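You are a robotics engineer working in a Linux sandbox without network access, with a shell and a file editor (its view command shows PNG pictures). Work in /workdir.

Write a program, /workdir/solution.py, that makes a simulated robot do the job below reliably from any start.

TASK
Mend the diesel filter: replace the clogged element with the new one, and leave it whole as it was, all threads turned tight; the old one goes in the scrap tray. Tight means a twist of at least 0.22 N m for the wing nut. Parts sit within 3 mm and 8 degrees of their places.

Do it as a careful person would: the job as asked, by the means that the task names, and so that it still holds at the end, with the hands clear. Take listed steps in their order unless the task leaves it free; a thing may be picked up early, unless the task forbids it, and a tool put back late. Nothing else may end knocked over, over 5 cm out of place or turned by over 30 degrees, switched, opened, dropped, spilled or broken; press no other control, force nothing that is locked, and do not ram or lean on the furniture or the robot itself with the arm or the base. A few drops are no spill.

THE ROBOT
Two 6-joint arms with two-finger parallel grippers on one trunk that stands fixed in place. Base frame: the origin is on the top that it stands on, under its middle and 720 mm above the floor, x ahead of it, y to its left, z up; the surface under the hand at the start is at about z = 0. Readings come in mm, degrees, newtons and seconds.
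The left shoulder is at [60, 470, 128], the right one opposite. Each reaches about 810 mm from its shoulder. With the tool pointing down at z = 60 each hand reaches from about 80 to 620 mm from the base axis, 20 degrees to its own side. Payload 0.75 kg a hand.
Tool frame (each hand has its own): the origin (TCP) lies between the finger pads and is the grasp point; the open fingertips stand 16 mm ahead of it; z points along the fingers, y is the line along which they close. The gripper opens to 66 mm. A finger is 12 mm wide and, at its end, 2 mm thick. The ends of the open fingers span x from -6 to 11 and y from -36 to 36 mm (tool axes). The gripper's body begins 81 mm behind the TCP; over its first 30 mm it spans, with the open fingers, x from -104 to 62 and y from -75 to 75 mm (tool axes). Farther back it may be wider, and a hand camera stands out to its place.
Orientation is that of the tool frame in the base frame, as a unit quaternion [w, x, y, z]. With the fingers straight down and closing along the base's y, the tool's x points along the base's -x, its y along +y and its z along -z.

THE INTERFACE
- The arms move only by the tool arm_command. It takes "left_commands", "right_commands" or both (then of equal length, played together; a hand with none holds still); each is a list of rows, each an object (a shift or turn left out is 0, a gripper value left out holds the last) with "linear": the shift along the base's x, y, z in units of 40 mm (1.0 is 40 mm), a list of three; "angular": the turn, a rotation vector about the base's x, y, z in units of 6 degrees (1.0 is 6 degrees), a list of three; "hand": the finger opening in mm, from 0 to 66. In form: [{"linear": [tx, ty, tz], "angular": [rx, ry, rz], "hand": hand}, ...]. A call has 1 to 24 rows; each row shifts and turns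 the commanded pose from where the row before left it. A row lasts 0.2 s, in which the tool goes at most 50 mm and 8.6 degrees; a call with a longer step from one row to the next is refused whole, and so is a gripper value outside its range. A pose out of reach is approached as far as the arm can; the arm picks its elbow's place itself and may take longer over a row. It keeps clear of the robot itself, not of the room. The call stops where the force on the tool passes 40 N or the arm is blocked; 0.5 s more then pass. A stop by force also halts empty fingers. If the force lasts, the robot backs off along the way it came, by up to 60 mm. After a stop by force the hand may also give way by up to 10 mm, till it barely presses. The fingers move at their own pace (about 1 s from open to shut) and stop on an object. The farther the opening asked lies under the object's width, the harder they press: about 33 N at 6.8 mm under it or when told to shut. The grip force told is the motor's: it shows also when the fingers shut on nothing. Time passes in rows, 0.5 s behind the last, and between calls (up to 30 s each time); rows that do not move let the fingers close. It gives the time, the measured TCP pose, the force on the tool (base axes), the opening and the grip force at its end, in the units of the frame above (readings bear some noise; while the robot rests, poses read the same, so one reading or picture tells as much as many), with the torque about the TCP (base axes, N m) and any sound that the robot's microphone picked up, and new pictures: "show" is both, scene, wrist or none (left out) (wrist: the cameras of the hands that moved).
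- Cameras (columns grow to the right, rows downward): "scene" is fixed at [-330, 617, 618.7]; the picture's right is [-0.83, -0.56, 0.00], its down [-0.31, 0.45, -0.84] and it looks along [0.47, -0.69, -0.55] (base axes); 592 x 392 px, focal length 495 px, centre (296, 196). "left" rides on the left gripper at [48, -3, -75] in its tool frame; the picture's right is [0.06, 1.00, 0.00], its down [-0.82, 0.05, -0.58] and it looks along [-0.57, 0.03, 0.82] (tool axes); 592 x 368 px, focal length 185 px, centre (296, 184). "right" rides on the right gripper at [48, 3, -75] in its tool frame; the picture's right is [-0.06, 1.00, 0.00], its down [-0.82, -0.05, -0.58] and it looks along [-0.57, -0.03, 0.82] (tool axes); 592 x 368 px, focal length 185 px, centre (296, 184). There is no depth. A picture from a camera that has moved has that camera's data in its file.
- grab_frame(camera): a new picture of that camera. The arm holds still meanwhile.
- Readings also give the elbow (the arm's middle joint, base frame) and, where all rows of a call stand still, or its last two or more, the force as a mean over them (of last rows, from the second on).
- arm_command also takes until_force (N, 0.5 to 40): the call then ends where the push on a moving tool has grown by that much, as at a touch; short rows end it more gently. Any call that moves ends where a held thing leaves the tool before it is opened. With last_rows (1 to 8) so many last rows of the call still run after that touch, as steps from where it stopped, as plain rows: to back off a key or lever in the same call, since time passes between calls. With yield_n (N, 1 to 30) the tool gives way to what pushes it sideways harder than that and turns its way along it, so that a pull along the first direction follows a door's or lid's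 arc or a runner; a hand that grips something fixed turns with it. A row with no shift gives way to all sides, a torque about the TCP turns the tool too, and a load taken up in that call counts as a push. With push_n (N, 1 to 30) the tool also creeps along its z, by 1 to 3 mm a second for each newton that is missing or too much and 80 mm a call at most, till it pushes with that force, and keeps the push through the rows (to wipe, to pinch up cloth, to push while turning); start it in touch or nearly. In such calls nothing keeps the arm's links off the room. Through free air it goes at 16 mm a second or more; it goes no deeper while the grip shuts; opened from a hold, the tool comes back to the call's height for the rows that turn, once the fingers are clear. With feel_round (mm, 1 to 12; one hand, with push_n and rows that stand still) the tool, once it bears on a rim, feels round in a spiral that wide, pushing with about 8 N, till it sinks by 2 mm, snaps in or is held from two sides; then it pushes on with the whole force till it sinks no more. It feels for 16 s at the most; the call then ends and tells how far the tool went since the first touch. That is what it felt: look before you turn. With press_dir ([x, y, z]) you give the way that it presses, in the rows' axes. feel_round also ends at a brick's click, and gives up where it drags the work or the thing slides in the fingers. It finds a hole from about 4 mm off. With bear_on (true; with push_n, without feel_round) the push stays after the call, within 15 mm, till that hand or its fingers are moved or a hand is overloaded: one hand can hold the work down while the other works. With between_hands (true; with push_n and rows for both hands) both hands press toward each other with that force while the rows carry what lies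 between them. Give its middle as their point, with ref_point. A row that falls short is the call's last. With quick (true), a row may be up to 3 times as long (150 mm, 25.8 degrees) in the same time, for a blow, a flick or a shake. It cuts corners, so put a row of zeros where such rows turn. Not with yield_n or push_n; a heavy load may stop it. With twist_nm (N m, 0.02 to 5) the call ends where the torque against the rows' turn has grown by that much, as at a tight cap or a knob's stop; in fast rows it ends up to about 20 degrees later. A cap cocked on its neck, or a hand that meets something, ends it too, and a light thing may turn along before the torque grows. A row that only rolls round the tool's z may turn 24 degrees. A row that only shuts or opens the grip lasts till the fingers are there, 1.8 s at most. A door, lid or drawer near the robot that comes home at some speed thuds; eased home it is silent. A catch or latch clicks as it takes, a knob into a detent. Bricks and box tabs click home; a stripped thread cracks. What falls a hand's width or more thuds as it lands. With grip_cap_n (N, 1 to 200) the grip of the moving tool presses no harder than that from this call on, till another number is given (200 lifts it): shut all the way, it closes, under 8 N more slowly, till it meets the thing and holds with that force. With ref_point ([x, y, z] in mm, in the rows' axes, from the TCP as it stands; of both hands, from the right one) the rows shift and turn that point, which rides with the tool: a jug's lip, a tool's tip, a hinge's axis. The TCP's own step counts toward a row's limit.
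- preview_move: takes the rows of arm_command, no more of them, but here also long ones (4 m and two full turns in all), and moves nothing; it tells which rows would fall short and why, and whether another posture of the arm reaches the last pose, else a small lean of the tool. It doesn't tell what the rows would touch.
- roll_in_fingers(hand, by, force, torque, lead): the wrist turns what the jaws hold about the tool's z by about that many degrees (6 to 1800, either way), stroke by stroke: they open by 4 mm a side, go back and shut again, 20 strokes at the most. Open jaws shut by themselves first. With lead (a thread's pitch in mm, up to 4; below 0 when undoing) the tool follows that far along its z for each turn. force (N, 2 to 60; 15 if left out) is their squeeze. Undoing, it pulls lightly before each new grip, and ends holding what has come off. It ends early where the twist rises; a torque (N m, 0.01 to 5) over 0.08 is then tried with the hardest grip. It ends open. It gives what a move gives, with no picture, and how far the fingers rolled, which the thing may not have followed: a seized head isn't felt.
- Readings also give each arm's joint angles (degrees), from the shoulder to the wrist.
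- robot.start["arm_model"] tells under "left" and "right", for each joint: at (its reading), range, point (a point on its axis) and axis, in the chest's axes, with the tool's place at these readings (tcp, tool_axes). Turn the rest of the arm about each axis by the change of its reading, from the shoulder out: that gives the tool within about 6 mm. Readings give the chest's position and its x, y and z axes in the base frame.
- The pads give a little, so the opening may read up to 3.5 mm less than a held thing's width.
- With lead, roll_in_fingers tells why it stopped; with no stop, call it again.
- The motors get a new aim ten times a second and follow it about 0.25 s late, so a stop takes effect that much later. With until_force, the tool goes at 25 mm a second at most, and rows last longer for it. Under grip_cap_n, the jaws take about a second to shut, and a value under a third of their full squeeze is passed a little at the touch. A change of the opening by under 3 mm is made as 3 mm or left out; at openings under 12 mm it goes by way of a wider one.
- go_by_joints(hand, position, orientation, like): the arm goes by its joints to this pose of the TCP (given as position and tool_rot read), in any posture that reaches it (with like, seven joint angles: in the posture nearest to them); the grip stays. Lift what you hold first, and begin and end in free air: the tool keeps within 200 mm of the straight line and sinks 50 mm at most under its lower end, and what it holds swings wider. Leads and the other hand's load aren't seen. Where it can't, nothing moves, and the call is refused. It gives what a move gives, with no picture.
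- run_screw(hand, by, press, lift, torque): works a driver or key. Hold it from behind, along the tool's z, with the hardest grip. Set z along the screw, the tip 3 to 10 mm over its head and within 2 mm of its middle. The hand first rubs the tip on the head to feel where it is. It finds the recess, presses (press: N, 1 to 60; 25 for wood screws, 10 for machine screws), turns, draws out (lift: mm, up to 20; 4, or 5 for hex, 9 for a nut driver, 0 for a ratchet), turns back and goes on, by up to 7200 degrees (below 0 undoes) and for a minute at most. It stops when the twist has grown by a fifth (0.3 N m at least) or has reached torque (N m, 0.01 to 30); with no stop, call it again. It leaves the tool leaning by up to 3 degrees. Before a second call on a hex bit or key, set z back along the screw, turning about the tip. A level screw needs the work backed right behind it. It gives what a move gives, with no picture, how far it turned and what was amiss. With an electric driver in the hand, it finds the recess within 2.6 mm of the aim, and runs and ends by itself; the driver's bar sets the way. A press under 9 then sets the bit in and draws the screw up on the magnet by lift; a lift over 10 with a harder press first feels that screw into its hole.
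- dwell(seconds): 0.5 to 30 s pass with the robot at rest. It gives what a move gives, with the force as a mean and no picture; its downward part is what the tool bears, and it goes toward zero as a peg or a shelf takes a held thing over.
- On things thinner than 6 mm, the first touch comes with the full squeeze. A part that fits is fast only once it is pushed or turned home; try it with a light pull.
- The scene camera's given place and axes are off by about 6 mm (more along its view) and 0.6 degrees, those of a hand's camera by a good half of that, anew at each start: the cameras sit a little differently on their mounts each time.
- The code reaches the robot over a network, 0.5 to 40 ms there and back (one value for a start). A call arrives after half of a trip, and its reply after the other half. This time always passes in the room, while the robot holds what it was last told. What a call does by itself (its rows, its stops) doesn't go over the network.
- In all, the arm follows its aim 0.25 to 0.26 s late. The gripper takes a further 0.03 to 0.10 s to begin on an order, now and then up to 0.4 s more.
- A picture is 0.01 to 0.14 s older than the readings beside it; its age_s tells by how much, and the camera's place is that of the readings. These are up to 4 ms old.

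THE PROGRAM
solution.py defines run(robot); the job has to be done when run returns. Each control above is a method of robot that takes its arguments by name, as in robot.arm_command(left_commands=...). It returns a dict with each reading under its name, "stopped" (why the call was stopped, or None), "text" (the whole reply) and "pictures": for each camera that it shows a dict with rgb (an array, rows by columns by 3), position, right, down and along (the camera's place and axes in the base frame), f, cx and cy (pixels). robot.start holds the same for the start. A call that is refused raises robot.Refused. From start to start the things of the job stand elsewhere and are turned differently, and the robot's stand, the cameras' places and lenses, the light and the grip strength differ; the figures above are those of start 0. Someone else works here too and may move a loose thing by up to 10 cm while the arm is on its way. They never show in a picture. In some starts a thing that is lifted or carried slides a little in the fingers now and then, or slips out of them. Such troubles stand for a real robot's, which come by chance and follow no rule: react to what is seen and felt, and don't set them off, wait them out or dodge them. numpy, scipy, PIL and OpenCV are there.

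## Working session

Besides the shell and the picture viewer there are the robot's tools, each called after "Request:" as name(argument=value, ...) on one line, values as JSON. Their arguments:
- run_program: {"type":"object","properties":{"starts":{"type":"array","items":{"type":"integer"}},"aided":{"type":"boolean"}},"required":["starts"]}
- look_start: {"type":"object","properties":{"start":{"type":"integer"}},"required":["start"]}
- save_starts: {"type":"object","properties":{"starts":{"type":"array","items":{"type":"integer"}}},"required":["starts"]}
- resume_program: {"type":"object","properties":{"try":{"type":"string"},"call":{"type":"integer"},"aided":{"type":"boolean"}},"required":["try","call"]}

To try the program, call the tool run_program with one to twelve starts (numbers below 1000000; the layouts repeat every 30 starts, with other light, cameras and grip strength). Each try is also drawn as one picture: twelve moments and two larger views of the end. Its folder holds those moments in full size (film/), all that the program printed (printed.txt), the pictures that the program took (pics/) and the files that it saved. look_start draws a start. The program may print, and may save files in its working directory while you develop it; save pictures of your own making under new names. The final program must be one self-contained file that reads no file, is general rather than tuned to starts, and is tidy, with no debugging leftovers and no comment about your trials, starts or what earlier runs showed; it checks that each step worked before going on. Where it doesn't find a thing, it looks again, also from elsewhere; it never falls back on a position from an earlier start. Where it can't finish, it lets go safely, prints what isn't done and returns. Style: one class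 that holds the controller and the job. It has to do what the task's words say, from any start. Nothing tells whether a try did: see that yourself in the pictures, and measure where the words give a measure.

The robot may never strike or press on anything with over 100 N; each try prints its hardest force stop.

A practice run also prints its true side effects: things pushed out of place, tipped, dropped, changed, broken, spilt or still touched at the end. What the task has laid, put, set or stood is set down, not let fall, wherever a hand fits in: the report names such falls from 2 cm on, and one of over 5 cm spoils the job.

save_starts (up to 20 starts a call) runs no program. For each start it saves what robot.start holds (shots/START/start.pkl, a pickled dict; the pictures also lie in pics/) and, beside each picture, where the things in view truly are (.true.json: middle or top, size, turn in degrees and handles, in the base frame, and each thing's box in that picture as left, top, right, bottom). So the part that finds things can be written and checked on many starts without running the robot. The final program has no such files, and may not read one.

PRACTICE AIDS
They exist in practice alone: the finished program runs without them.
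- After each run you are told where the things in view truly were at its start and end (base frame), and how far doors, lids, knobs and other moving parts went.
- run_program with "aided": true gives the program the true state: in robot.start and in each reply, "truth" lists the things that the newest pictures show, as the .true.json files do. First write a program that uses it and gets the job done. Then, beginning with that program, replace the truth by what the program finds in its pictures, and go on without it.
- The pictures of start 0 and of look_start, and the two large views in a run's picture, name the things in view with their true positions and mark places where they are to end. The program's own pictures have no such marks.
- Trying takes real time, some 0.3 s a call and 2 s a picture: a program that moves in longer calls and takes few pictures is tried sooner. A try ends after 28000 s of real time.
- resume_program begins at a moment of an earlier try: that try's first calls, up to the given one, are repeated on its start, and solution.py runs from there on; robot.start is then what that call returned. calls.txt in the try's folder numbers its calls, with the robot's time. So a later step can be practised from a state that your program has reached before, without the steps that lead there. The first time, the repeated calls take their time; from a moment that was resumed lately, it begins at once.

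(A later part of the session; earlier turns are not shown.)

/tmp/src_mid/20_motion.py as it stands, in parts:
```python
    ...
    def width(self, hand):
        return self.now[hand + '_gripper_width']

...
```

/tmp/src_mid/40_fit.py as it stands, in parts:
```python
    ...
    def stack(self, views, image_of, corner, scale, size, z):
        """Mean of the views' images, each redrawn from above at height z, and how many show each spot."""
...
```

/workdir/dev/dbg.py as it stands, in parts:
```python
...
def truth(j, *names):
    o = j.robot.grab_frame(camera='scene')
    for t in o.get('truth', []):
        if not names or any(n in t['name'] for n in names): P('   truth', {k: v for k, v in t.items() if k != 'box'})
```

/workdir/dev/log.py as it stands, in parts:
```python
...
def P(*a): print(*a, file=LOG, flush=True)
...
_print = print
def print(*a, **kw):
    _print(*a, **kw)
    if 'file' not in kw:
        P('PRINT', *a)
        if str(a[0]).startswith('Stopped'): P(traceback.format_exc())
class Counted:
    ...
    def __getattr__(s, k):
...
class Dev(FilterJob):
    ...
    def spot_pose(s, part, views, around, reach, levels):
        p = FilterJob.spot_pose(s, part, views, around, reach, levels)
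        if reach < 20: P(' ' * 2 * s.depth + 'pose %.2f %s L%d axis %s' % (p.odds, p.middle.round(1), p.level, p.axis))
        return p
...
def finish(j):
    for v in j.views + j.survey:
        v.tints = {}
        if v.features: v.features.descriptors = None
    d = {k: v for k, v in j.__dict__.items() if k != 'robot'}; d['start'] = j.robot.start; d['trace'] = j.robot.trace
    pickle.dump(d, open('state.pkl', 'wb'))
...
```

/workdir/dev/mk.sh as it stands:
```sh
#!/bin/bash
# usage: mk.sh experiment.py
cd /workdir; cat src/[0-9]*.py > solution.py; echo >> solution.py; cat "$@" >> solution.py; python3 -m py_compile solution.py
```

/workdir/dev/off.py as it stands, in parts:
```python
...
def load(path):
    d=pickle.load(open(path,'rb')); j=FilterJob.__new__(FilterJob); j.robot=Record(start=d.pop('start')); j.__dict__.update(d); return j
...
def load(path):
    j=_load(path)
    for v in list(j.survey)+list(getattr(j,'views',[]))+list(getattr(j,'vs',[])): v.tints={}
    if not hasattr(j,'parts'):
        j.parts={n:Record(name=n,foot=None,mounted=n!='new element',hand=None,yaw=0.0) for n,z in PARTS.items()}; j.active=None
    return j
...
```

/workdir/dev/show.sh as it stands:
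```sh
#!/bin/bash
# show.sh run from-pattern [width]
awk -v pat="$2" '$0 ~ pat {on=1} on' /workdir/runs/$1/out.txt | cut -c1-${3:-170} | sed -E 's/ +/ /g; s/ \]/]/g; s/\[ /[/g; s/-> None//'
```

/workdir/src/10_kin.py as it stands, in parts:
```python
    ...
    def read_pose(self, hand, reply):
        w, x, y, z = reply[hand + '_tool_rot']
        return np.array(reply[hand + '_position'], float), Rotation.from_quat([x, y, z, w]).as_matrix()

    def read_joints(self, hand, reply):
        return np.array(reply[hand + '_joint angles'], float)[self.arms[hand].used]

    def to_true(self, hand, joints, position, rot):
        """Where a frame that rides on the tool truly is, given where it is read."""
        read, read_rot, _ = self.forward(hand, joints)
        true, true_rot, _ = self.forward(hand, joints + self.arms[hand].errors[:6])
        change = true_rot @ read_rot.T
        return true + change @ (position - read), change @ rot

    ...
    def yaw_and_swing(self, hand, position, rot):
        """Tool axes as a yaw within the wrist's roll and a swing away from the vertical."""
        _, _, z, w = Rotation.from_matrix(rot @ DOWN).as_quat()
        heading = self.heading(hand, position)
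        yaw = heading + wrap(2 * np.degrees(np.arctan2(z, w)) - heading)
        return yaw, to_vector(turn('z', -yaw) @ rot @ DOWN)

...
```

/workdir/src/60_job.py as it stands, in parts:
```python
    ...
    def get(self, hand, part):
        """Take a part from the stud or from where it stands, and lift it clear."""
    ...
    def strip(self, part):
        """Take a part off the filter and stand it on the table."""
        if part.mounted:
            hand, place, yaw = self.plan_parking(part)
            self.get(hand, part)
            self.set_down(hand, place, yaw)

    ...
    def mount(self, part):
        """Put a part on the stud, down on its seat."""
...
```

```bash
cd /workdir; cat > dev/exp_slip.py <<'EOF'

class Slippy(Counted):
    """Opens the fingers once in some steps, at a random row of the carry."""
    def arm_command(s, **kw):
        j = s.job; call = Counted.__getattr__(s, 'arm_command')
        (key, rows), = kw.items(); hand = key.split('_')[0]; load = j.arms[hand].load
        step = j.names[0] if j.names else ''
        if load is None or load.mounted or step in s.done or any(n.startswith('recover') for n in j.names) or not any(step.startswith(w) for w in s.wanted):
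            return call(**kw)
        if s.left is None: s.left = int(s.rng.integers(3, 36))
        if s.left >= len(rows):
            s.left -= len(rows); return call(**kw)
        k, s.left = s.left, None; s.done.add(step)
        rows = [dict(r) for r in rows]; rows[k]['hand'] = min(66.0, j.width(hand) + 16)
        o = call(**{key: rows[:k + 1]})
        _print('DROP', step, np.round(o[hand + '_position'])); P('DROP', step, o[hand + '_position'])
        call(**{key: [{'hand': 0.0}]})
        return call(**{key: rows[k + 1:] or [{'hand': 0.0}]})
def run(robot):
    r = Slippy(robot); r.done = set(); r.left = None; r.rng = np.random.default_rng(int(robot.start['left_position'][0] * 10) + SEED)
    steps = ['strip(wing', 'strip(washer', 'strip(cover', 'strip(spring', 'scrap', 'mount(new', 'mount(spring', 'mount(cover', 'mount(washer', 'fasten']
    r.wanted = list(r.rng.choice(steps, COUNT, replace=False))
    j = Dev(r); j.views = []; j.names = []; j.snaps = {}; j.robot.job = j
    try: j.run()
    except Exception: P(traceback.format_exc()); print(traceback.format_exc()[-300:])
    P('END', j.robot.n, j.now['time_s'])
    finish(j)
EOF
echo "SEED, COUNT = 0, 5" > /tmp/par.py; dev/mk.sh dev/log.py dev/exp_slip.py /tmp/par.py
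```

```text
(no output)
```

Request:
run_program(starts=[90,91,102,93], aided=true)

```text
start 90: the program ran to its end; ended at 1610 s after 1191 calls; force stops 0; side effects: df old was dropped, not set down; picture: runs/041_start90/film.png
truly, at the start (base frame, mm): filter head middle [153.0, 61.0, 72.0], turned -85.0 degrees; new element middle [90.0, 302.0, 39.0], turned -43.0 degrees; filter cover middle [153.0, 61.0, 87.0], turned -85.0 degrees; copper washer middle [153.0, 61.0, 135.0], turned -85.0 degrees; wing nut middle [153.0, 61.0, 147.0], turned -85.0 degrees; scrap top [108.0, -226.0, 4.0], turned -114.0 degrees; leaflet middle [401.0, 20.0, 133.0], turned -95.0 degrees; scrap tray middle [108.0, -226.0, 18.0], turned -114.0 degrees; filter board middle [79.0, 291.0, 11.0], turned -77.0 degrees; thick short bolt middle [452.0, 469.0, 11.0], turned 67.0 degrees; thin short bolt middle [478.0, 505.0, 9.0], turned 105.0 degrees
truly, at the end (base frame, mm): filter head middle [153.0, 63.0, 72.0], turned -85.0 degrees; filter cover middle [152.0, 63.0, 87.0], turned -86.0 degrees; copper washer middle [153.0, 63.0, 135.0], turned -99.0 degrees; wing nut middle [153.0, 63.0, 147.0], turned 2.0 degrees; clogged element middle [112.0, -227.0, 34.0], turned 51.0 degrees; scrap top [108.0, -226.0, 4.0], turned -114.0 degrees; scrap tray middle [108.0, -226.0, 18.0], turned -114.0 degrees; filter board middle [79.0, 291.0, 11.0], turned -77.0 degrees; leaflet middle [401.0, 20.0, 133.0], turned -95.0 degrees
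truly, parts that move: ball stud turns from 0 (shut) to 22 (open) degrees: -0 at the start, -0 to -0 on the way, -0 at the end
DROP strip(wing nut) [234. 195. 154.]
Trying again: the wing nut has left the fingers.
DROP strip(washer) [176. 110. 188.]
Trying again: the washer has left the fingers.
DROP strip(spring) [154.  66. 180.]
Trying again: the spring has left the fingers.
DROP scrap(old element) [ 119. -210.  215.]
Trying again: the old element has left the fingers.
DROP mount(new element) [ 94. 306. 115.]
Trying again: the new element has left the fingers.
Trying again: the spring is not on its seat.
The filter is mended and the old element is in the scrap tray.

start 91: the program ran to its end; ended at 1643 s after 1205 calls; force stops 0; side effects: none; picture: runs/041_start91/film.png
truly, at the start (base frame, mm): filter head middle [221.0, -49.0, 72.0], turned -93.0 degrees; new element middle [86.0, 207.0, 39.0], turned 1.0 degrees; filter cover middle [221.0, -49.0, 87.0], turned -93.0 degrees; wing nut middle [221.0, -49.0, 147.0], turned -93.0 degrees; scrap top [98.0, -265.0, 4.0], turned -109.0 degrees; big nut middle [519.0, 421.0, 9.0], turned -70.0 degrees; thick short bolt middle [502.0, 369.0, 11.0], turned 67.0 degrees; thin short bolt middle [528.0, 405.0, 9.0], turned 105.0 degrees; ball stud middle [594.0, 412.0, 16.0], turned to -0.0 degrees (shut 0.0, open 22.0); bolt nut middle [611.0, 470.0, 12.0], turned -94.0 degrees; leaflet middle [425.0, -78.0, 133.0], turned -98.0 degrees; ball joint middle [630.0, 397.0, 14.0], turned 122.0 degrees; long bright bolt middle [638.0, 444.0, 13.0], turned 86.0 degrees; longer dark bolt middle [649.0, 467.0, 13.0], turned -94.0 degrees; longest bolt middle [665.0, 488.0, 12.0], turned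 85.0 degrees; bolt nut middle [653.0, 524.0, 12.0], turned -97.0 degrees
truly, at the end (base frame, mm): filter head middle [221.0, -50.0, 72.0], turned -93.0 degrees; new element middle [221.0, -51.0, 70.0], turned 12.0 degrees; filter spring middle [222.0, -48.0, 110.0], turned -58.0 degrees; filter cover middle [221.0, -49.0, 87.0], turned -99.0 degrees; copper washer middle [220.0, -50.0, 135.0], turned 46.0 degrees; wing nut middle [221.0, -50.0, 147.0], turned -157.0 degrees; clogged element middle [97.0, -263.0, 34.0], turned -23.0 degrees; scrap tray middle [98.0, -265.0, 18.0], turned -109.0 degrees; filter board middle [127.0, 144.0, 11.0], turned -90.0 degrees; leaflet middle [434.0, -77.0, 133.0], turned -96.0 degrees; thick short bolt middle [502.0, 369.0, 11.0], turned 67.0 degrees; thin short bolt middle [528.0, 405.0, 9.0], turned 105.0 degrees
truly, parts that move: ball stud turns from 0 (shut) to 22 (open) degrees: -0 at the start, -0 to -0 on the way, -0 at the end
DROP strip(wing nut) [ 250. -222.  153.]
Trying again: the wing nut has left the fingers.
Trying again: the wing nut does not stand where it should.
Trying again: the wing nut has shifted in the fingers.
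Trying again: the wing nut does not stand where it should.
DROP strip(washer) [ 224. -200.  189.]
Trying again: the washer has left the fingers.
DROP strip(cover) [225. -52. 232.]
Trying again: the cover has left the fingers.
Trying again: the spring does not stand where it should.
Trying again: the spring does not go over the stud.
DROP mount(cover) [ 257. -342.   90.]
DROP mount(washer) [ 190. -254.   54.]
Trying again: the washer has left the fingers.
The filter is mended and the old element is in the scrap tray.

start 102: the program ran to its end; ended at 2024 s after 1129 calls; force stops 12, the hardest at 61 N; side effects: none; picture: runs/041_start102/film.png
truly, at the start (base frame, mm): filter head middle [153.0, -33.0, 72.0], turned 112.0 degrees; new element middle [133.0, -282.0, 39.0], turned -57.0 degrees; filter cover middle [153.0, -33.0, 87.0], turned 112.0 degrees; copper washer middle [153.0, -33.0, 135.0], turned 112.0 degrees; wing nut middle [153.0, -33.0, 147.0], turned 112.0 degrees; scrap top [191.0, 182.0, 4.0], turned 66.0 degrees; scrap tray middle [191.0, 182.0, 18.0], turned 66.0 degrees; filter board middle [179.0, -266.0, 11.0], turned 95.0 degrees
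truly, at the end (base frame, mm): filter head middle [153.0, -33.0, 72.0], turned 112.0 degrees; new element middle [153.0, -33.0, 70.0], turned -49.0 degrees; filter spring middle [121.0, 183.0, 14.0], turned 69.0 degrees; filter cover middle [39.0, 228.0, 47.0], turned 136.0 degrees; copper washer middle [22.0, -246.0, 2.0], turned 117.0 degrees; wing nut middle [33.0, -161.0, 11.0], turned -40.0 degrees; clogged element middle [191.0, 170.0, 34.0], turned 134.0 degrees; filter board middle [179.0, -266.0, 11.0], turned 95.0 degrees; scrap tray middle [177.0, 191.0, 18.0], turned 66.0 degrees
nded pose is now the measured one.
Trying again: the fingers did not shut on the spring.
Trying again: the left arm did not get there: stopped in row 5 (left hand): the force on the tool passed its limit at 46 N (the readings are from after the stop); the commanded pose is now the measured one.
Trying again: the left arm did not get there: stopped in row 5 (left hand): the force on the tool passed its limit at 45 N (the readings are from after the stop); the commanded pose is now the measured one.
Trying again: the left arm did not get there: stopped in row 5 (left hand): the force on the tool passed its limit at 47 N (the readings are from after the stop); the commanded pose is now the measured one.
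Trying again: the left arm did not get there: stopped in row 6 (left hand): the force on the tool passed its limit at 40 N (the readings are from after the stop); the commanded pose is now the measured one.
Trying again: the left arm did not get there: stopped in row 7 (left hand): the force on the tool passed its limit at 61 N (the readings are from after the stop); the commanded pose is now the measured one.
Trying again: the left arm did not get there: stopped in row 6 (left hand): the force on the tool passed its limit at 40 N (the readings are from after the stop); the commanded pose is now the measured one.
Trying again: the left arm did not get there: stopped in row 7 (left hand): the force on the tool passed its limit at 49 N (the readings are from after the stop); the commanded pose is now the measured one.
Trying again: the left arm did not get there: stopped in row 7 (left hand): the force on the tool passed its limit at 40 N (the readings are from after the stop); the commanded pose is now the measured one.
Trying again: the left arm did not get there: stopped in row 6 (left hand): the force on the tool passed its limit at 46 N (the readings are from after the stop); the commanded pose is now the measured one.
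Trying again: the left arm did not get there: stopped in row 6 (left hand): the force on the tool passed its limit at 51 N (the readings are from after the stop); the commanded pose is now the measured one.
Trying again: the left arm did not get there: stopped in row 6 (left hand): the force on the tool passed its limit at 47 N (the readings are from after the stop); the commanded pose is now the measured one.
Stopped: the spring could not be handled. Not done: put on the spring; put on the cover; put on the washer; screw the wing nut tight.

start 93: the program ran to its end; ended at 1643 s after 1245 calls; force stops 0; side effects: none; picture: runs/041_start93/film.png
truly, at the start (base frame, mm): filter head middle [129.0, 31.0, 72.0], turned -101.0 degrees; new element middle [34.0, 212.0, 39.0], turned 145.0 degrees; filter cover middle [129.0, 31.0, 87.0], turned -101.0 degrees; copper washer middle [129.0, 31.0, 135.0], turned -101.0 degrees; wing nut middle [129.0, 31.0, 147.0], turned -101.0 degrees; scrap top [99.0, -169.0, 4.0], turned -80.0 degrees; leaflet middle [395.0, 74.0, 133.0], turned -80.0 degrees; scrap tray middle [99.0, -169.0, 18.0], turned -80.0 degrees; filter board middle [34.0, 242.0, 11.0], turned -70.0 degrees; pebble middle [600.0, -127.0, 5.0], turned 53.0 degrees
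truly, at the end (base frame, mm): filter head middle [129.0, 32.0, 72.0], turned -101.0 degrees; filter cover middle [128.0, 32.0, 87.0], turned 145.0 degrees; copper washer middle [129.0, 31.0, 135.0], turned -166.0 degrees; wing nut middle [129.0, 32.0, 147.0], turned 4.0 degrees; clogged element middle [99.0, -169.0, 34.0], turned -139.0 degrees; scrap top [99.0, -169.0, 4.0], turned -80.0 degrees; scrap tray middle [99.0, -169.0, 18.0], turned -80.0 degrees; filter board middle [33.0, 242.0, 11.0], turned -70.0 degrees; leaflet middle [399.0, 70.0, 133.0], turned -80.0 degrees
truly, parts that move: ball stud turns from 0 (shut) to 22 (open) degrees: -0 at the start, -0 to -0 on the way, -0 at the end
DROP strip(washer) [130.  32. 190.]
Trying again: the washer has left the fingers.
DROP scrap(old element) [126.  38. 219.]
Trying again: the old element has left the fingers.
DROP mount(new element) [ 33. 212. 131.]
Trying again: the new element has left the fingers.
DROP mount(spring) [ 238. -104.   83.]
Trying again: the spring has left the fingers.
DROP mount(cover) [167. 125. 237.]
Trying again: the cover has left the fingers.
Trying again: the cover does not stand where it should.
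Trying again: the washer has left the fingers.
The filter is mended and the old element is in the scrap tray.
```

```bash
cd /workdir; dev/show.sh 041_start90 'DROP scrap' 150 | head -70; ls runs/041_start90 | head -20
```

```text
DROP scrap(old element) [119.4, -209.8, 215.4]
PRINT Trying again: the old element has left the fingers.
> recover (old element) [call 445, 634 s]
 > search (old element) [call 446, 636 s]
 > look_round (right, [115.88 -226.52]) [call 446, 636 s]
 view 53 call 452 tcp [122.69 -230.52 189.81] | head [153, 61, 72] y-85 t0; new [90, 302, 39] y-43 t0; spring [38, 142, 10] y26 t0; cover [328,
 view 54 call 457 tcp [117.17 -218.76 189.99] | head [153, 61, 72] y-85 t0; new [90, 302, 39] y-43 t0; spring [38, 142, 10] y26 t0; cover [328,
 view 55 call 462 tcp [107.54 -227.18 190.32] | head [153, 61, 72] y-85 t0; new [90, 302, 39] y-43 t0; spring [38, 142, 10] y26 t0; cover [328,
 guesses 2.02 [121. -181.] L0 up; 0.85 [159. -203.] L9 lies; 0.81 [159. -202.] L9 lies; 0.75 [134. -277.] L0 lies; 0.69 [98. -325.] L9 lies
 > look_round (right, [121.48 -181.32], 105) [call 462, 657 s]
 view 56 call 468 tcp [128.18 -185.31 107.47] | head [153, 61, 72] y-85 t0; new [90, 302, 39] y-43 t0; spring [38, 142, 10] y26 t0; cover [328,
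 view 57 call 474 tcp [123.39 -172.51 104.85] | head [153, 61, 72] y-85 t0; new [90, 302, 39] y-43 t0; spring [38, 142, 10] y26 t0; cover [328,
 view 58 call 480 tcp [113.78 -182.24 105.33] | head [153, 61, 72] y-85 t0; new [90, 302, 39] y-43 t0; spring [38, 142, 10] y26 t0; cover [328,
 pose 1.76 [121.5 -182.7] L4 axis [0. 0. 1.]
 fit_part (old element, [121.48 -182.72 4.]) -> [121.82 -182.39 4.] 
 plan_grip (right, old element) -> (R, 148.94) | n0 at [113.78 -182.24 105.33] F [0.0, 0.6, 3.2] w 65.5 g 0
 handy (old element) -> True 
> scrap (old element) [call 480, 696 s]
 > fetch (right, old element) [call 480, 696 s]
 plan_grip (right, old element) -> (R, 148.94) | n0 at [113.78 -182.24 105.33] F [0.0, 0.6, 3.2] w 65.5 g 0
 view 59 call 486 tcp [121.3 -182.13 118.5] | head [153, 61, 72] y-85 t0; new [90, 302, 39] y-43 t0; spring [38, 142, 10] y26 t0; cover [328, 3
 pose 1.71 [121.8 -182.4] L4 axis [0. 0. 1.]
 fit_part (old element, [121.82 -182.39 4.]) -> [121.81 -182.77 4.] 
 > grasp (right, old element, R) [call 486, 707 s]
 poise (right, [121.46 -184.43 86.], R)  | n4 at [121.35 -184.73 86.72] F [1.1, 0.0, 3.0] w 61.7 g 0 miss [-0.1 -0.3 0.72]
 sink (right, 54.79) -> False | n3 at [120.7 -184.42 54.83] F [0.8, 1.2, 2.5] w 61.7 g 0
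 shut_on (right, old element)  | n1 at [120.59 -184.62 53.79] F [0.3, -2.7, 3.6] w 42.0 g 29
 > find_tray (right) [call 497, 726 s]
 HELD old element thought 167.9 true 167.0 tilt 0
 view 60 call 499 tcp [114.85 -225.09 217.65] | head [153, 61, 72] y-85 t0; new [90, 302, 39] y-43 t0; spring [38, 142, 10] y26 t0; cover [328, 3
 spot_tray ([-105. -445.], (440, 440)) -> ({'middle': array([115., -225.]), 'yaw': 66}, 0.44) 
 find_tray -> False 
 > set_down (right, [115. -225. 4.], 152.35) [call 499, 727 s]
 HELD old element thought 168.2 true 168.0 tilt 0
 view 61 call 503 tcp [115.15 -225.29 217.99] | head [153, 61, 72] y-85 t0; new [90, 302, 39] y-43 t0; spring [38, 142, 10] y26 t0; cover [328, 3
 spot_slide (view, old element) -> (0, [-3.2 0. 5.]) 
 fit_held (view, old element) -> ([5.98 0.47 53.1], [-0.23 0. -0.97], 0.77) 
 sink (right, 63.07) -> False | n2 at [121.74 -228.01 63.28] F [1.3, 1.1, 1.4] w 42.0 g 29
 sink (right, 43.07) -> True | n10 at [121.9 -227.4 54.12] F [1.8, -2.6, 7.1] w 42.0 g 28
 let_go (right)  | n2 at [122.48 -227.78 54.13] F [0.0, 0.4, -0.2] w 61.9 g 0
 view 62 call 522 tcp [118.06 -226.23 119.01] | head [153, 61, 72] y-85 t0; new [90, 302, 39] y-43 t0; spring [38, 142, 10] y26 t0; cover [328, 3
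 pose 1.66 [120.8 -226.6] L4 axis [0. 0. 1.]
 fit_part (old element, [120.83 -226.61 4.]) -> [119.74 -226.42 4.] 
 > find_tray (right) [call 526, 759 s]
 view 63 call 528 tcp [119.02 -226.83 189.38] | head [153, 61, 72] y-85 t0; new [90, 302, 39] y-43 t0; spring [38, 142, 10] y26 t0; cover [328, 3
 spot_tray ([-105. -445.], (440, 440)) -> ({'middle': array([115. , -227.5]), 'yaw': 66}, 0.73) 
 find_tray -> False 
> mount (new element) [call 528, 760 s]
 > fetch (left, new element) [call 528, 760 s]
 plan_grip (left, new element) -> (R, 100.63) | n0 at [234.63 333.91 297.82] F [0.8, 0.0, -0.4] w 33.6 g 0
 view 64 call 535 tcp [95.27 301.68 124.02] | head [153, 61, 72] y-85 t0; new [90, 302, 39] y-43 t0; spring [38, 142, 10] y26 t0; cover [328, 324,
 pose 1.99 [94.1 301.5] L9 axis [0. 0. 1.]
 fit_part (new element, [94.1 301.5 9.]) -> [94.76 301.85 9.] 
 > grasp (left, new element, R) [call 535, 770 s]
 poise (left, [94.76 301.85 91.], R)  | n4 at [94.68 301.9 91.47] F [-1.7, -0.5, 2.4] w 61.7 g 0 miss [-0.08 0.06 0.47]
 sink (left, 60.00) -> False | n3 at [94.2 301.34 60.34] F [-0.6, 0.5, 2.9] w 61.7 g 0
 shut_on (left, new element)  | n1 at [94.62 301.43 60.04] F [0.3, 0.6, 9.7] w 41.0 g 29
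DROP mount(new element) [93.8, 305.5, 115.0]
PRINT Trying again: the new element has left the fingers.
> recover (new element) [call 547, 789 s]
 > search (new element) [call 548, 791 s]
 > look_round (left, [94.33 301.8]) [call 548, 791 s]
 view 65 call 553 tcp [86.2 303.32 189.99] | head [153, 61, 72] y-85 t0; new [90, 301, 39] y-42 t0; spring [38, 142, 10] y26 t0; cover [328, 32
 view 66 call 558 tcp [96.12 293.34 190.06] | head [153, 61, 72] y-85 t0; new [90, 301, 39] y-42 t0; spring [38, 142, 10] y26 t0; cover [328, 32
 view 67 call 563 tcp [101.4 306.62 189.88] | head [153, 61, 72] y-85 t0; new [90, 301, 39] y-42 t0; cover [328, 324, 47] y-112 t0; washer [220,
 guesses 1.86 [94. 300.] L9 up; 0.92 [-60. 425.] L0 lies; 0.91 [-52. 421.] L9 lies; 0.91 [135. 134.] L9 lies; 0.72 [185. 443.] L0 lies
 > look_round (left, [94.33 300.4], 114) [call 563, 809 s]
 view 68 call 569 tcp [86.6 301.13 117.85] | head [153, 61, 72] y-85 t0; new [90, 301, 39] y-42 t0; spring [38, 142, 10] y26 t0; cover [328, 32
 view 69 call 575 tcp [95.73 292.46 117.4] | head [153, 61, 72] y-85 t0; new [90, 301, 39] y-42 t0; spring [38, 142, 10] y26 t0; cover [328, 32
 view 70 call 581 tcp [101.14 304.93 117.13] | head [153, 61, 72] y-85 t0; new [90, 301, 39] y-42 t0; cover [328, 324, 47] y-112 t0; washer [220,
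calls.txt
film
film.png
out.txt
pics
printed.txt
solution.py
state.pkl
```

```bash
cd /workdir; grep -n "DROP\|PRINT" runs/041_start102/out.txt | cut -c1-130 | head -20; dev/show.sh 041_start102 'mount \\(spring' 170 | grep -v "^ *view\|fit_part" | head -70
```

```text
122:DROP strip(wing nut) [82.4, -124.5, 190.0]
123:PRINT Trying again: the wing nut has left the fingers.
225:DROP strip(spring) [187.3, 178.3, 189.8]
226:PRINT Trying again: the spring has left the fingers.
285:DROP scrap(old element) [144.8, -35.9, 163.8]
286:PRINT Trying again: the old element has left the fingers.
355:PRINT Trying again: the fingers met something beside the spring.
416:PRINT Trying again: the left arm did not get there: stopped in row 10 (left hand): the force on the tool passed its limit at 4
469:PRINT Trying again: the fingers did not shut on the spring.
524:PRINT Trying again: the left arm did not get there: stopped in row 5 (left hand): the force on the tool passed its limit at 46
583:PRINT Trying again: the left arm did not get there: stopped in row 5 (left hand): the force on the tool passed its limit at 45
643:PRINT Trying again: the left arm did not get there: stopped in row 5 (left hand): the force on the tool passed its limit at 47
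689:PRINT Trying again: the left arm did not get there: stopped in row 6 (left hand): the force on the tool passed its limit at 40
743:PRINT Trying again: the left arm did not get there: stopped in row 7 (left hand): the force on the tool passed its limit at 61
793:PRINT Trying again: the left arm did not get there: stopped in row 6 (left hand): the force on the tool passed its limit at 40
839:PRINT Trying again: the left arm did not get there: stopped in row 7 (left hand): the force on the tool passed its limit at 49
882:PRINT Trying again: the left arm did not get there: stopped in row 7 (left hand): the force on the tool passed its limit at 40
929:PRINT Trying again: the left arm did not get there: stopped in row 6 (left hand): the force on the tool passed its limit at 46
974:PRINT Trying again: the left arm did not get there: stopped in row 6 (left hand): the force on the tool passed its limit at 51
1021:PRINT Trying again: the left arm did not get there: stopped in row 6 (left hand): the force on the tool passed its limit at 4
> mount (spring) [call 566, 800 s]
 > fetch (left, spring) [call 566, 800 s]
 plan_grip (left, spring) -> (R, 290.20) | n0 at [234.09 333.28 298.02] F [0.6, -0.5, 1.0] w 62.2 g 0
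 pose 2.20 [130.4 179.3] L3 axis [0. 0. 1.]
 > grasp (left, spring, R) [call 574, 816 s]
 poise (left, [130.3 179.15 45.], R)  | n10 at [130.17 180.14 43.45] F [-0.1, -0.7, 2.9] w 34.2 g 0 miss [-0.13 0.99 -1.55]
 sink (left, 25.00) -> True | n2 at [134.63 180.26 25.19] F [2.5, -1.6, 7.4] w 34.2 g 0
PRINT Trying again: the fingers met something beside the spring.
> recover (spring) [call 586, 829 s]
 > search (spring) [call 587, 830 s]
 > look_round (left, [130.3 179.15]) [call 587, 830 s]
 pose 0.39 [7.3 133.3] L0 axis [0. 0. 1.]
 pose 0.16 [-21.2 221.8] L0 axis [-0.87 0.5 0.]
 pose 0.17 [-42.2 277.1] L9 axis [0.41 0.91 0.]
 pose 0.24 [-11.1 346.1] L9 axis [-0.21 0.98 0.]
 pose 0.34 [7. 132.6] L0 axis [0. 0. 1.]
 pose 0.17 [37.6 291.1] L0 axis [0.99 0.1 0.]
 pose 0.46 [63.7 326.7] L9 axis [0. 0. 1.]
 pose 0.15 [73.7 57.1] L9 axis [-0.41 0.91 0.]
 pose 0.15 [73.7 57.5] L9 axis [-0.41 0.91 0.]
 pose 0.37 [101.7 148.2] L9 axis [-0.99 0.1 0.]
 pose 0.35 [101.7 159.8] L0 axis [-0.98 0.21 0.]
 pose 0.77 [106.9 297.4] L0 axis [-0.1 0.99 0.]
 pose 0.45 [63.4 326.7] L9 axis [0. 0. 1.]
 pose 0.69 [129.1 20.8] L9 axis [0.91 0.41 0.]
 pose 0.42 [151.1 63.8] L0 axis [-0.21 0.98 0.]
 pose 0.37 [106.9 148.2] L9 axis [1. 0. 0.]
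 pose 0.63 [121.7 186.9] L0 axis [-0.95 0.31 0.]
 pose 0.42 [152.5 215.4] L0 axis [-0.87 0.5 0.]
 pose 0.41 [135.5 253.2] L0 axis [0.74 0.67 0.]
 pose 0.17 [130.5 348.6] L9 axis [-0.67 0.74 0.]
 pose 0.51 [180.9 10.6] L9 axis [-0.5 0.87 0.]
 pose 0.58 [201.7 105.4] L9 axis [0.31 0.95 0.]
 pose 0.42 [200.5 111.8] L9 axis [0.21 0.98 0.]
 pose 0.41 [153.7 216.8] L0 axis [-0.87 0.5 0.]
 pose 0.50 [166.5 276.4] L9 axis [-0.31 0.95 0.]
 pose 0.14 [170.8 347.2] L9 axis [0.1 0.99 0.]
 pose 0.17 [210.4 12.6] L9 axis [0.91 0.41 0.]
 pose 0.58 [201.7 105.4] L9 axis [0.31 0.95 0.]
 pose 0.41 [210.7 136.3] L9 axis [-0.99 0.1 0.]
 pose 0.27 [224.7 155.6] L0 axis [-0.74 0.67 0.]
 pose 0.50 [253.1 223.5] L0 axis [0.5 0.87 0.]
 pose 0.30 [237.7 253.7] L9 axis [0.41 0.91 0.]
 pose 0.20 [288.5 41.8] L0 axis [0.98 0.21 0.]
 pose 0.17 [275.5 70.8] L0 axis [-0.91 0.41 0.]
 pose 0.26 [282.5 159.7] L9 axis [-0.87 0.5 0.]
 pose 0.25 [282.5 159.4] L9 axis [-0.87 0.5 0.]
 pose 0.44 [259.9 231.] L9 axis [0.59 0.81 0.]
 guesses 2.67 [-41. 276.] L9 up; 1.67 [154. 214.] L0 lies; 1.65 [155. 217.] L0 lies; 1.32 [121. 187.] L0 up; 1.22 [172. 348.] L9 up
 > look_round (left, [-41. 275.85], 73) [call 603, 850 s]
 pose 0.41 [-39.6 277.3] L13 axis [0. 0. 1.]
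 pose 0.22 [-40.8 278.5] L13 axis [0.41 0.91 0.]
 > look_round (left, [153.7 214.15], 64) [call 621, 907 s]
 pose 1.71 [152.5 211.8] L0 axis [0.41 0.91 0.]
 pose 0.35 [151.3 213.] L0 axis [-0.87 0.5 0.]
 handy (spring) -> False 
 > rescue (spring) [call 640, 942 s]
 plan_rescue (spring) -> (484.28, left, R, [148.64 203.08 8.], [0.41 0.91 0.]) 
 > grasp (left, spring, R) [call 643, 951 s]
PRINT Trying again: the left arm did not get there: stopped in row 10 (left hand): the force on the tool passed its limit at 47 N (the readings are from after the stop); 
> recover (spring) [call 644, 954 s]
 > search (spring) [call 645, 955 s]
 > look_round (left, [148.64 203.08]) [call 645, 955 s]
 pose 0.34 [8.1 134.4] L0 axis [0. 0. 1.]
 pose 0.34 [8.1 134.1] L0 axis [0. 0. 1.]
 pose 0.21 [10. 211.3] L9 axis [-0.99 0.1 0.]
 pose 0.19 [-13.8 261.1] L9 axis [0.41 0.91 0.]
 pose 0.43 [8.3 312.2] L0 axis [-0.98 0.21 0.]
 pose 0.17 [11.1 358.1] L0 axis [0.5 0.87 0.]
 pose 0.28 [33.7 98.7] L0 axis [0. 0. 1.]
```

```bash
cd /workdir; sed -i 's/if reach < 20: P/if 3 < reach < 20: P/' dev/log.py; dev/show.sh 041_start102 'mount \\(spring' 150 | grep -v "^ *view\|fit_part\|^ pose 0\.\|> search\|> recover\|handy" | sed -n 14,62p; cat > /tmp/t.py <<'EOF'
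exec(open('/workdir/dev/off.py').read())
j=load('/workdir/runs/041_start102/state.pkl'); print(j.tray)
for e in j.trace:
    if e.get('stopped'):
        p,r=j.to_true('left',j.read_joints('left',e),*j.read_pose('left',e)); y,s=j.yaw_and_swing('left',p,r)
        print(e['n'],p,'yaw %.0f'%y,s,e['left_force'],e['left_gripper_width'],e['stack'][-1][:20])
EOF
python3 /tmp/t.py
```

```text
 > rescue (spring) [call 640, 942 s]
 plan_rescue (spring) -> (484.28, left, R, [148.64 203.08 8.], [0.41 0.91 0.]) 
 > grasp (left, spring, R) [call 643, 951 s]
PRINT Trying again: the left arm did not get there: stopped in row 10 (left hand): the force on the tool passed its limit at 47 N (the readings are fr
 > look_round (left, [148.64 203.08]) [call 645, 955 s]
 guesses 1.71 [154. 213.] L0 lies; 1.37 [121. 187.] L9 up; 1.34 [12. 357.] L0 up; 1.25 [173. 356.] L0 up; 1.16 [10. 134.] L0 up
 > look_round (left, [153.84 213.48], 64) [call 662, 982 s]
 pose 2.00 [152.6 212.3] L0 axis [0.41 0.91 0.]
 > rescue (spring) [call 680, 1039 s]
 plan_rescue (spring) -> (503.62, left, R, [148.78 203.6 8.], [0.41 0.91 0.]) 
 > grasp (left, spring, R) [call 684, 1052 s]
 poise (left, [156.27 220.42 38.], R)  | n8 at [156.18 220.58 37.76] F [2.5, -1.3, 5.3] w 33.8 g 0 miss [-0.09 0.17 -0.24]
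 sink (left, 20.68) -> True | n1 at [160.53 217.88 31.41] F [4.9, -1.5, 14.4] w 33.0 g 0
 sink (left, 9.68) -> True | n4 at [161.53 216.41 29.06] F [5.2, -4.6, 16.4] w 33.0 g 0
 sink (left, 29.46) -> False | n1 at [162.59 215.55 29.51] F [-0.4, 0.3, 2.5] w 33.9 g 0
PRINT Trying again: the fingers did not shut on the spring.
 > look_round (left, [148.78 203.6]) [call 701, 1070 s]
 guesses 1.62 [115. 190.] L0 up; 1.27 [149. 219.] L0 lies; 1.22 [142. 341.] L9 up; 1.20 [172. 357.] L0 up; 1.19 [149. 294.] L9 lies
 > look_round (left, [114.78 190.3], 64) [call 717, 1093 s]
 pose 2.01 [116.2 190.3] L4 axis [0. 0. 1.]
 plan_grip (left, spring) -> (R, 291.14) | n0 at [123.34 195.32 72.52] F [-0.1, -0.7, 2.0] w 65.9 g 0
> mount (spring) [call 735, 1148 s]
 > fetch (left, spring) [call 735, 1148 s]
 plan_grip (left, spring) -> (R, 291.14) | n0 at [123.34 195.32 72.52] F [-0.1, -0.7, 2.0] w 65.9 g 0
 pose 1.95 [116.2 190.5] L4 axis [0. 0. 1.]
 > grasp (left, spring, R) [call 742, 1164 s]
PRINT Trying again: the left arm did not get there: stopped in row 5 (left hand): the force on the tool passed its limit at 46 N (the readings are fro
 > look_round (left, [115.92 190.24]) [call 747, 1170 s]
 guesses 2.79 [-41. 276.] L0 up; 1.80 [116. 190.] L0 up; 1.44 [-8. 280.] L9 up; 1.36 [9. 356.] L0 up; 1.27 [146. 211.] L0 lies
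 > look_round (left, [-40.68 275.74], 64) [call 763, 1189 s]
 > look_round (left, [115.92 189.54], 64) [call 781, 1247 s]
 pose 2.08 [115.9 189.5] L4 axis [0. 0. 1.]
 plan_grip (left, spring) -> (R, 378.75) | n0 at [124.94 193.83 68.91] F [0.4, -0.5, 3.1] w 65.9 g 0
 > rescue (spring) [call 800, 1282 s]
 plan_rescue (spring) -> (375.25, left, R, [116.09 189.1 4.], [0. 0. 1.]) 
 > grasp (left, spring, R) [call 804, 1296 s]
PRINT Trying again: the left arm did not get there: stopped in row 5 (left hand): the force on the tool passed its limit at 45 N (the readings are fro
 > look_round (left, [116.09 189.1]) [call 809, 1303 s]
 guesses 2.21 [-38. 276.] L0 up; 1.69 [116. 188.] L0 up; 1.58 [-8. 285.] L0 up; 1.46 [10. 356.] L0 up; 1.29 [146. 210.] L0 lies
 > look_round (left, [-37.71 276.], 64) [call 825, 1323 s]
 > look_round (left, [116.09 188.4], 64) [call 843, 1382 s]
 pose 2.06 [116.1 188.4] L4 axis [0. 0. 1.]
 plan_grip (left, spring) -> (R, 368.79) | n0 at [123.96 191.87 70.88] F [-0.5, -1.1, 2.7] w 65.9 g 0
 > rescue (spring) [call 862, 1417 s]
 plan_rescue (spring) -> (416.53, left, R, [116.37 188.34 4.], [0. 0. 1.]) 
 > grasp (left, spring, R) [call 866, 1432 s]
PRINT Trying again: the left arm did not get there: stopped in row 5 (left hand): the force on the tool passed its limit at 47 N (the readings are fro
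 > look_round (left, [116.37 188.34]) [call 871, 1439 s]
 guesses 2.03 [-30. 275.] L0 up; 1.56 [0. 284.] L0 up; 1.47 [117. 188.] L0 up; 1.29 [11. 355.] L0 up; 1.27 [171. 355.] L0 up
namespace(middle=array([187.5, 187.5]), yaw=66)
644 [164.4  204.4   77.41] yaw 63 [-5.43 38.91 -0.  ] [0.3, -1.7, 3.5] 34.2 grasp(left, spring, 
746 [115.75 189.15  51.89] yaw -183 [ 0.93 -0.15 -0.  ] [0.1, 2.7, 7.6] 34.6 grasp(left, spring, 
808 [116.26 186.8   52.41] yaw -160 [ 1.21 -0.22  0.  ] [-1.6, 3.1, 5.3] 34.4 grasp(left, spring, 
870 [116.04 186.35  52.01] yaw -180 [ 0.9  -0.07 -0.  ] [-0.6, 3.5, 6.6] 34.2 grasp(left, spring, 
897 [-37.32 269.29  81.91] yaw -115 [-0.15 -0.09  0.  ] [-0.1, 0.2, -1.1] 65.9 look_round(left, [-3
943 [ -1.43 267.56 100.38] yaw -106 [ 0.9  -2.48  0.  ] [-0.2, -0.5, 5.6] 65.9 look_round(left, [  
990 [ 14.61 253.88 100.96] yaw -101 [ 0.41 -0.45  0.  ] [0.0, -0.1, 2.7] 65.9 look_round(left, [ 1
1018 [-21.26 242.13 101.59] yaw -108 [ 0.33 -1.09  0.  ] [-0.8, 0.6, 2.7] 65.9 look_round(left, [-1
1045 [-19.97 243.56 101.06] yaw -109 [ 0.61 -0.28  0.  ] [0.3, -0.1, 1.6] 65.8 look_round(left, [-1
1072 [-21.35 243.38 101.37] yaw -108 [ 0.14 -0.95  0.  ] [-1.0, 0.3, 3.8] 65.8 look_round(left, [-1
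1099 [-19.77 242.45 101.39] yaw -108 [ 0.77 -1.28 -0.  ] [-0.2, -0.4, -0.1] 65.8 look_round(left, [-1
1126 [-21.96 241.94 101.62] yaw -109 [ 0.55 -1.4   0.  ] [-0.3, 0.4, 2.9] 65.6 look_round(left, [-1
```

View /workdir/runs/041_start102/film.png

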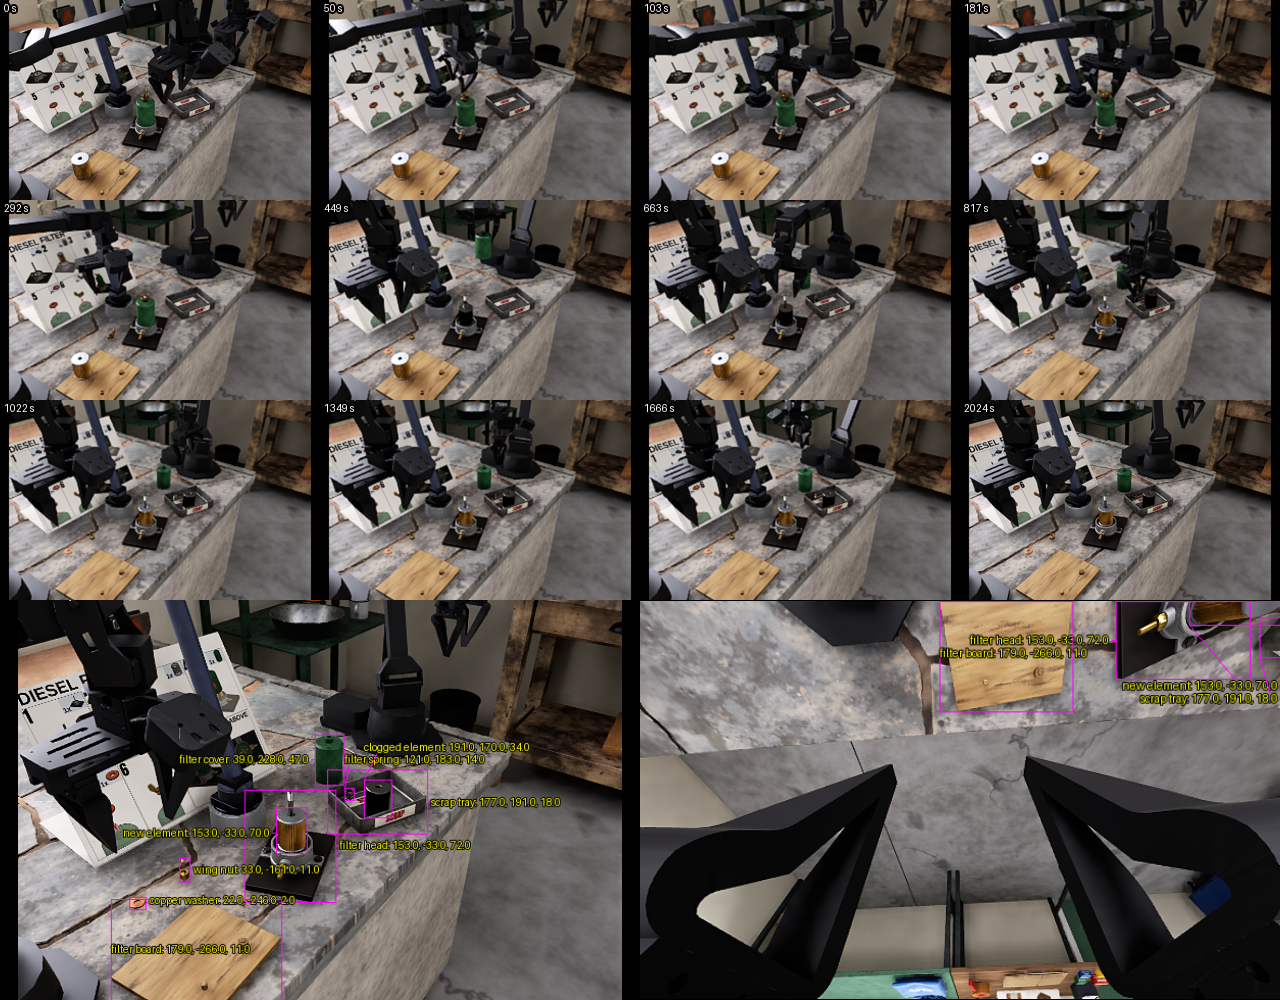

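```bash
cd /workdir; cat > /tmp/t.py <<'EOF'
exec(open('/workdir/dev/off.py').read())
j=load('/workdir/runs/041_start102/state.pkl'); last=None
for k,v in enumerate(j.views):
    t=v.truth.get('filter cover')
    if t and t['centre']!=last: print(k,v.call,t['centre'],v.feet['cover'],v.stack[-1][:30]); last=t['centre']
for st in (91,93):
  j=load('/workdir/runs/041_start%d/state.pkl'%st); last=None
  for k,v in enumerate(j.views):
    t=v.truth.get('leaflet')
    if t and (t['centre'],t['yaw'])!=last: print(st,k,v.call,t['centre'],t['yaw'],v.tcp,[s[:25] for s in v.stack]); last=t['centre'],t['yaw']
EOF
python3 /tmp/t.py
```

```text
0 7 [153.0, -33.0, 87.0] (None, True) survey_table(0, 0)
40 313 [61.0, 186.0, 215.0] (array([150.26, -28.  ,  40.  ]), False) set_down(left, [ 56. 192.   0.
41 328 [58.0, 188.0, 47.0] (array([ 54.37, 192.1 ,   0.  ]), False) set_down(left, [ 56. 192.   0.
52 414 [23.0, 244.0, 47.0] (array([ 54.35, 191.49,   0.  ]), False) look_round(left, [130.82 182.8
71 621 [24.0, 244.0, 47.0] (array([ 54.35, 191.49,   0.  ]), False) look_round(left, [-41.   275.8
93 781 [27.0, 244.0, 47.0] (array([ 54.35, 191.49,   0.  ]), False) look_round(left, [-40.68 275.7
101 837 [32.0, 243.0, 47.0] (array([ 54.35, 191.49,   0.  ]), False) look_round(left, [-37.71 276. 
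110 904 [34.0, 242.0, 47.0] (array([ 54.35, 191.49,   0.  ]), False) look_round(left, [116.37 188.3
114 926 [43.0, 237.0, 47.0] (array([ 54.35, 191.49,   0.  ]), False) look_round(left, [-27.63 273.1
117 950 [43.0, 229.0, 47.0] (array([ 54.35, 191.49,   0.  ]), False) look_round(left, [116.37 188.3
121 973 [42.0, 228.0, 47.0] (array([ 54.35, 191.49,   0.  ]), False) look_round(left, [-12.93 253.1
122 979 [43.0, 229.0, 47.0] (array([ 54.35, 191.49,   0.  ]), False) look_round(left, [-12.93 253.1
124 997 [42.0, 228.0, 47.0] (array([ 54.35, 191.49,   0.  ]), False) look_round(left, [116.37 188.3
128 1025 [41.0, 228.0, 47.0] (array([ 54.35, 191.49,   0.  ]), False) look_round(left, [116.37 188.3
140 1106 [40.0, 228.0, 47.0] (array([ 54.35, 191.49,   0.  ]), False) look_round(left, [116.37 188.3
91 0 7 [425.0, -78.0, 133.0] -98.0 [182.24 162.21 268.92] ['find_things()', 'survey_table(0, 0)']
91 35 240 [434.0, -77.0, 133.0] -96.0 [ 248.16 -263.4   189.84] ['recover(wing nut)', 'rescue(wing nut)', 'empty_hand(right)', 'set_down(right, [ 248. -2']
93 0 7 [395.0, 74.0, 133.0] -80.0 [168.62 161.08 266.76] ['find_things()', 'survey_table(0, 0)']
93 92 866 [399.0, 70.0, 133.0] -80.0 [259.38 349.12 235.69] ['recover(cover)', 'rescue(cover)', 'empty_hand(left)', 'set_down(left, [260. 348.']
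```

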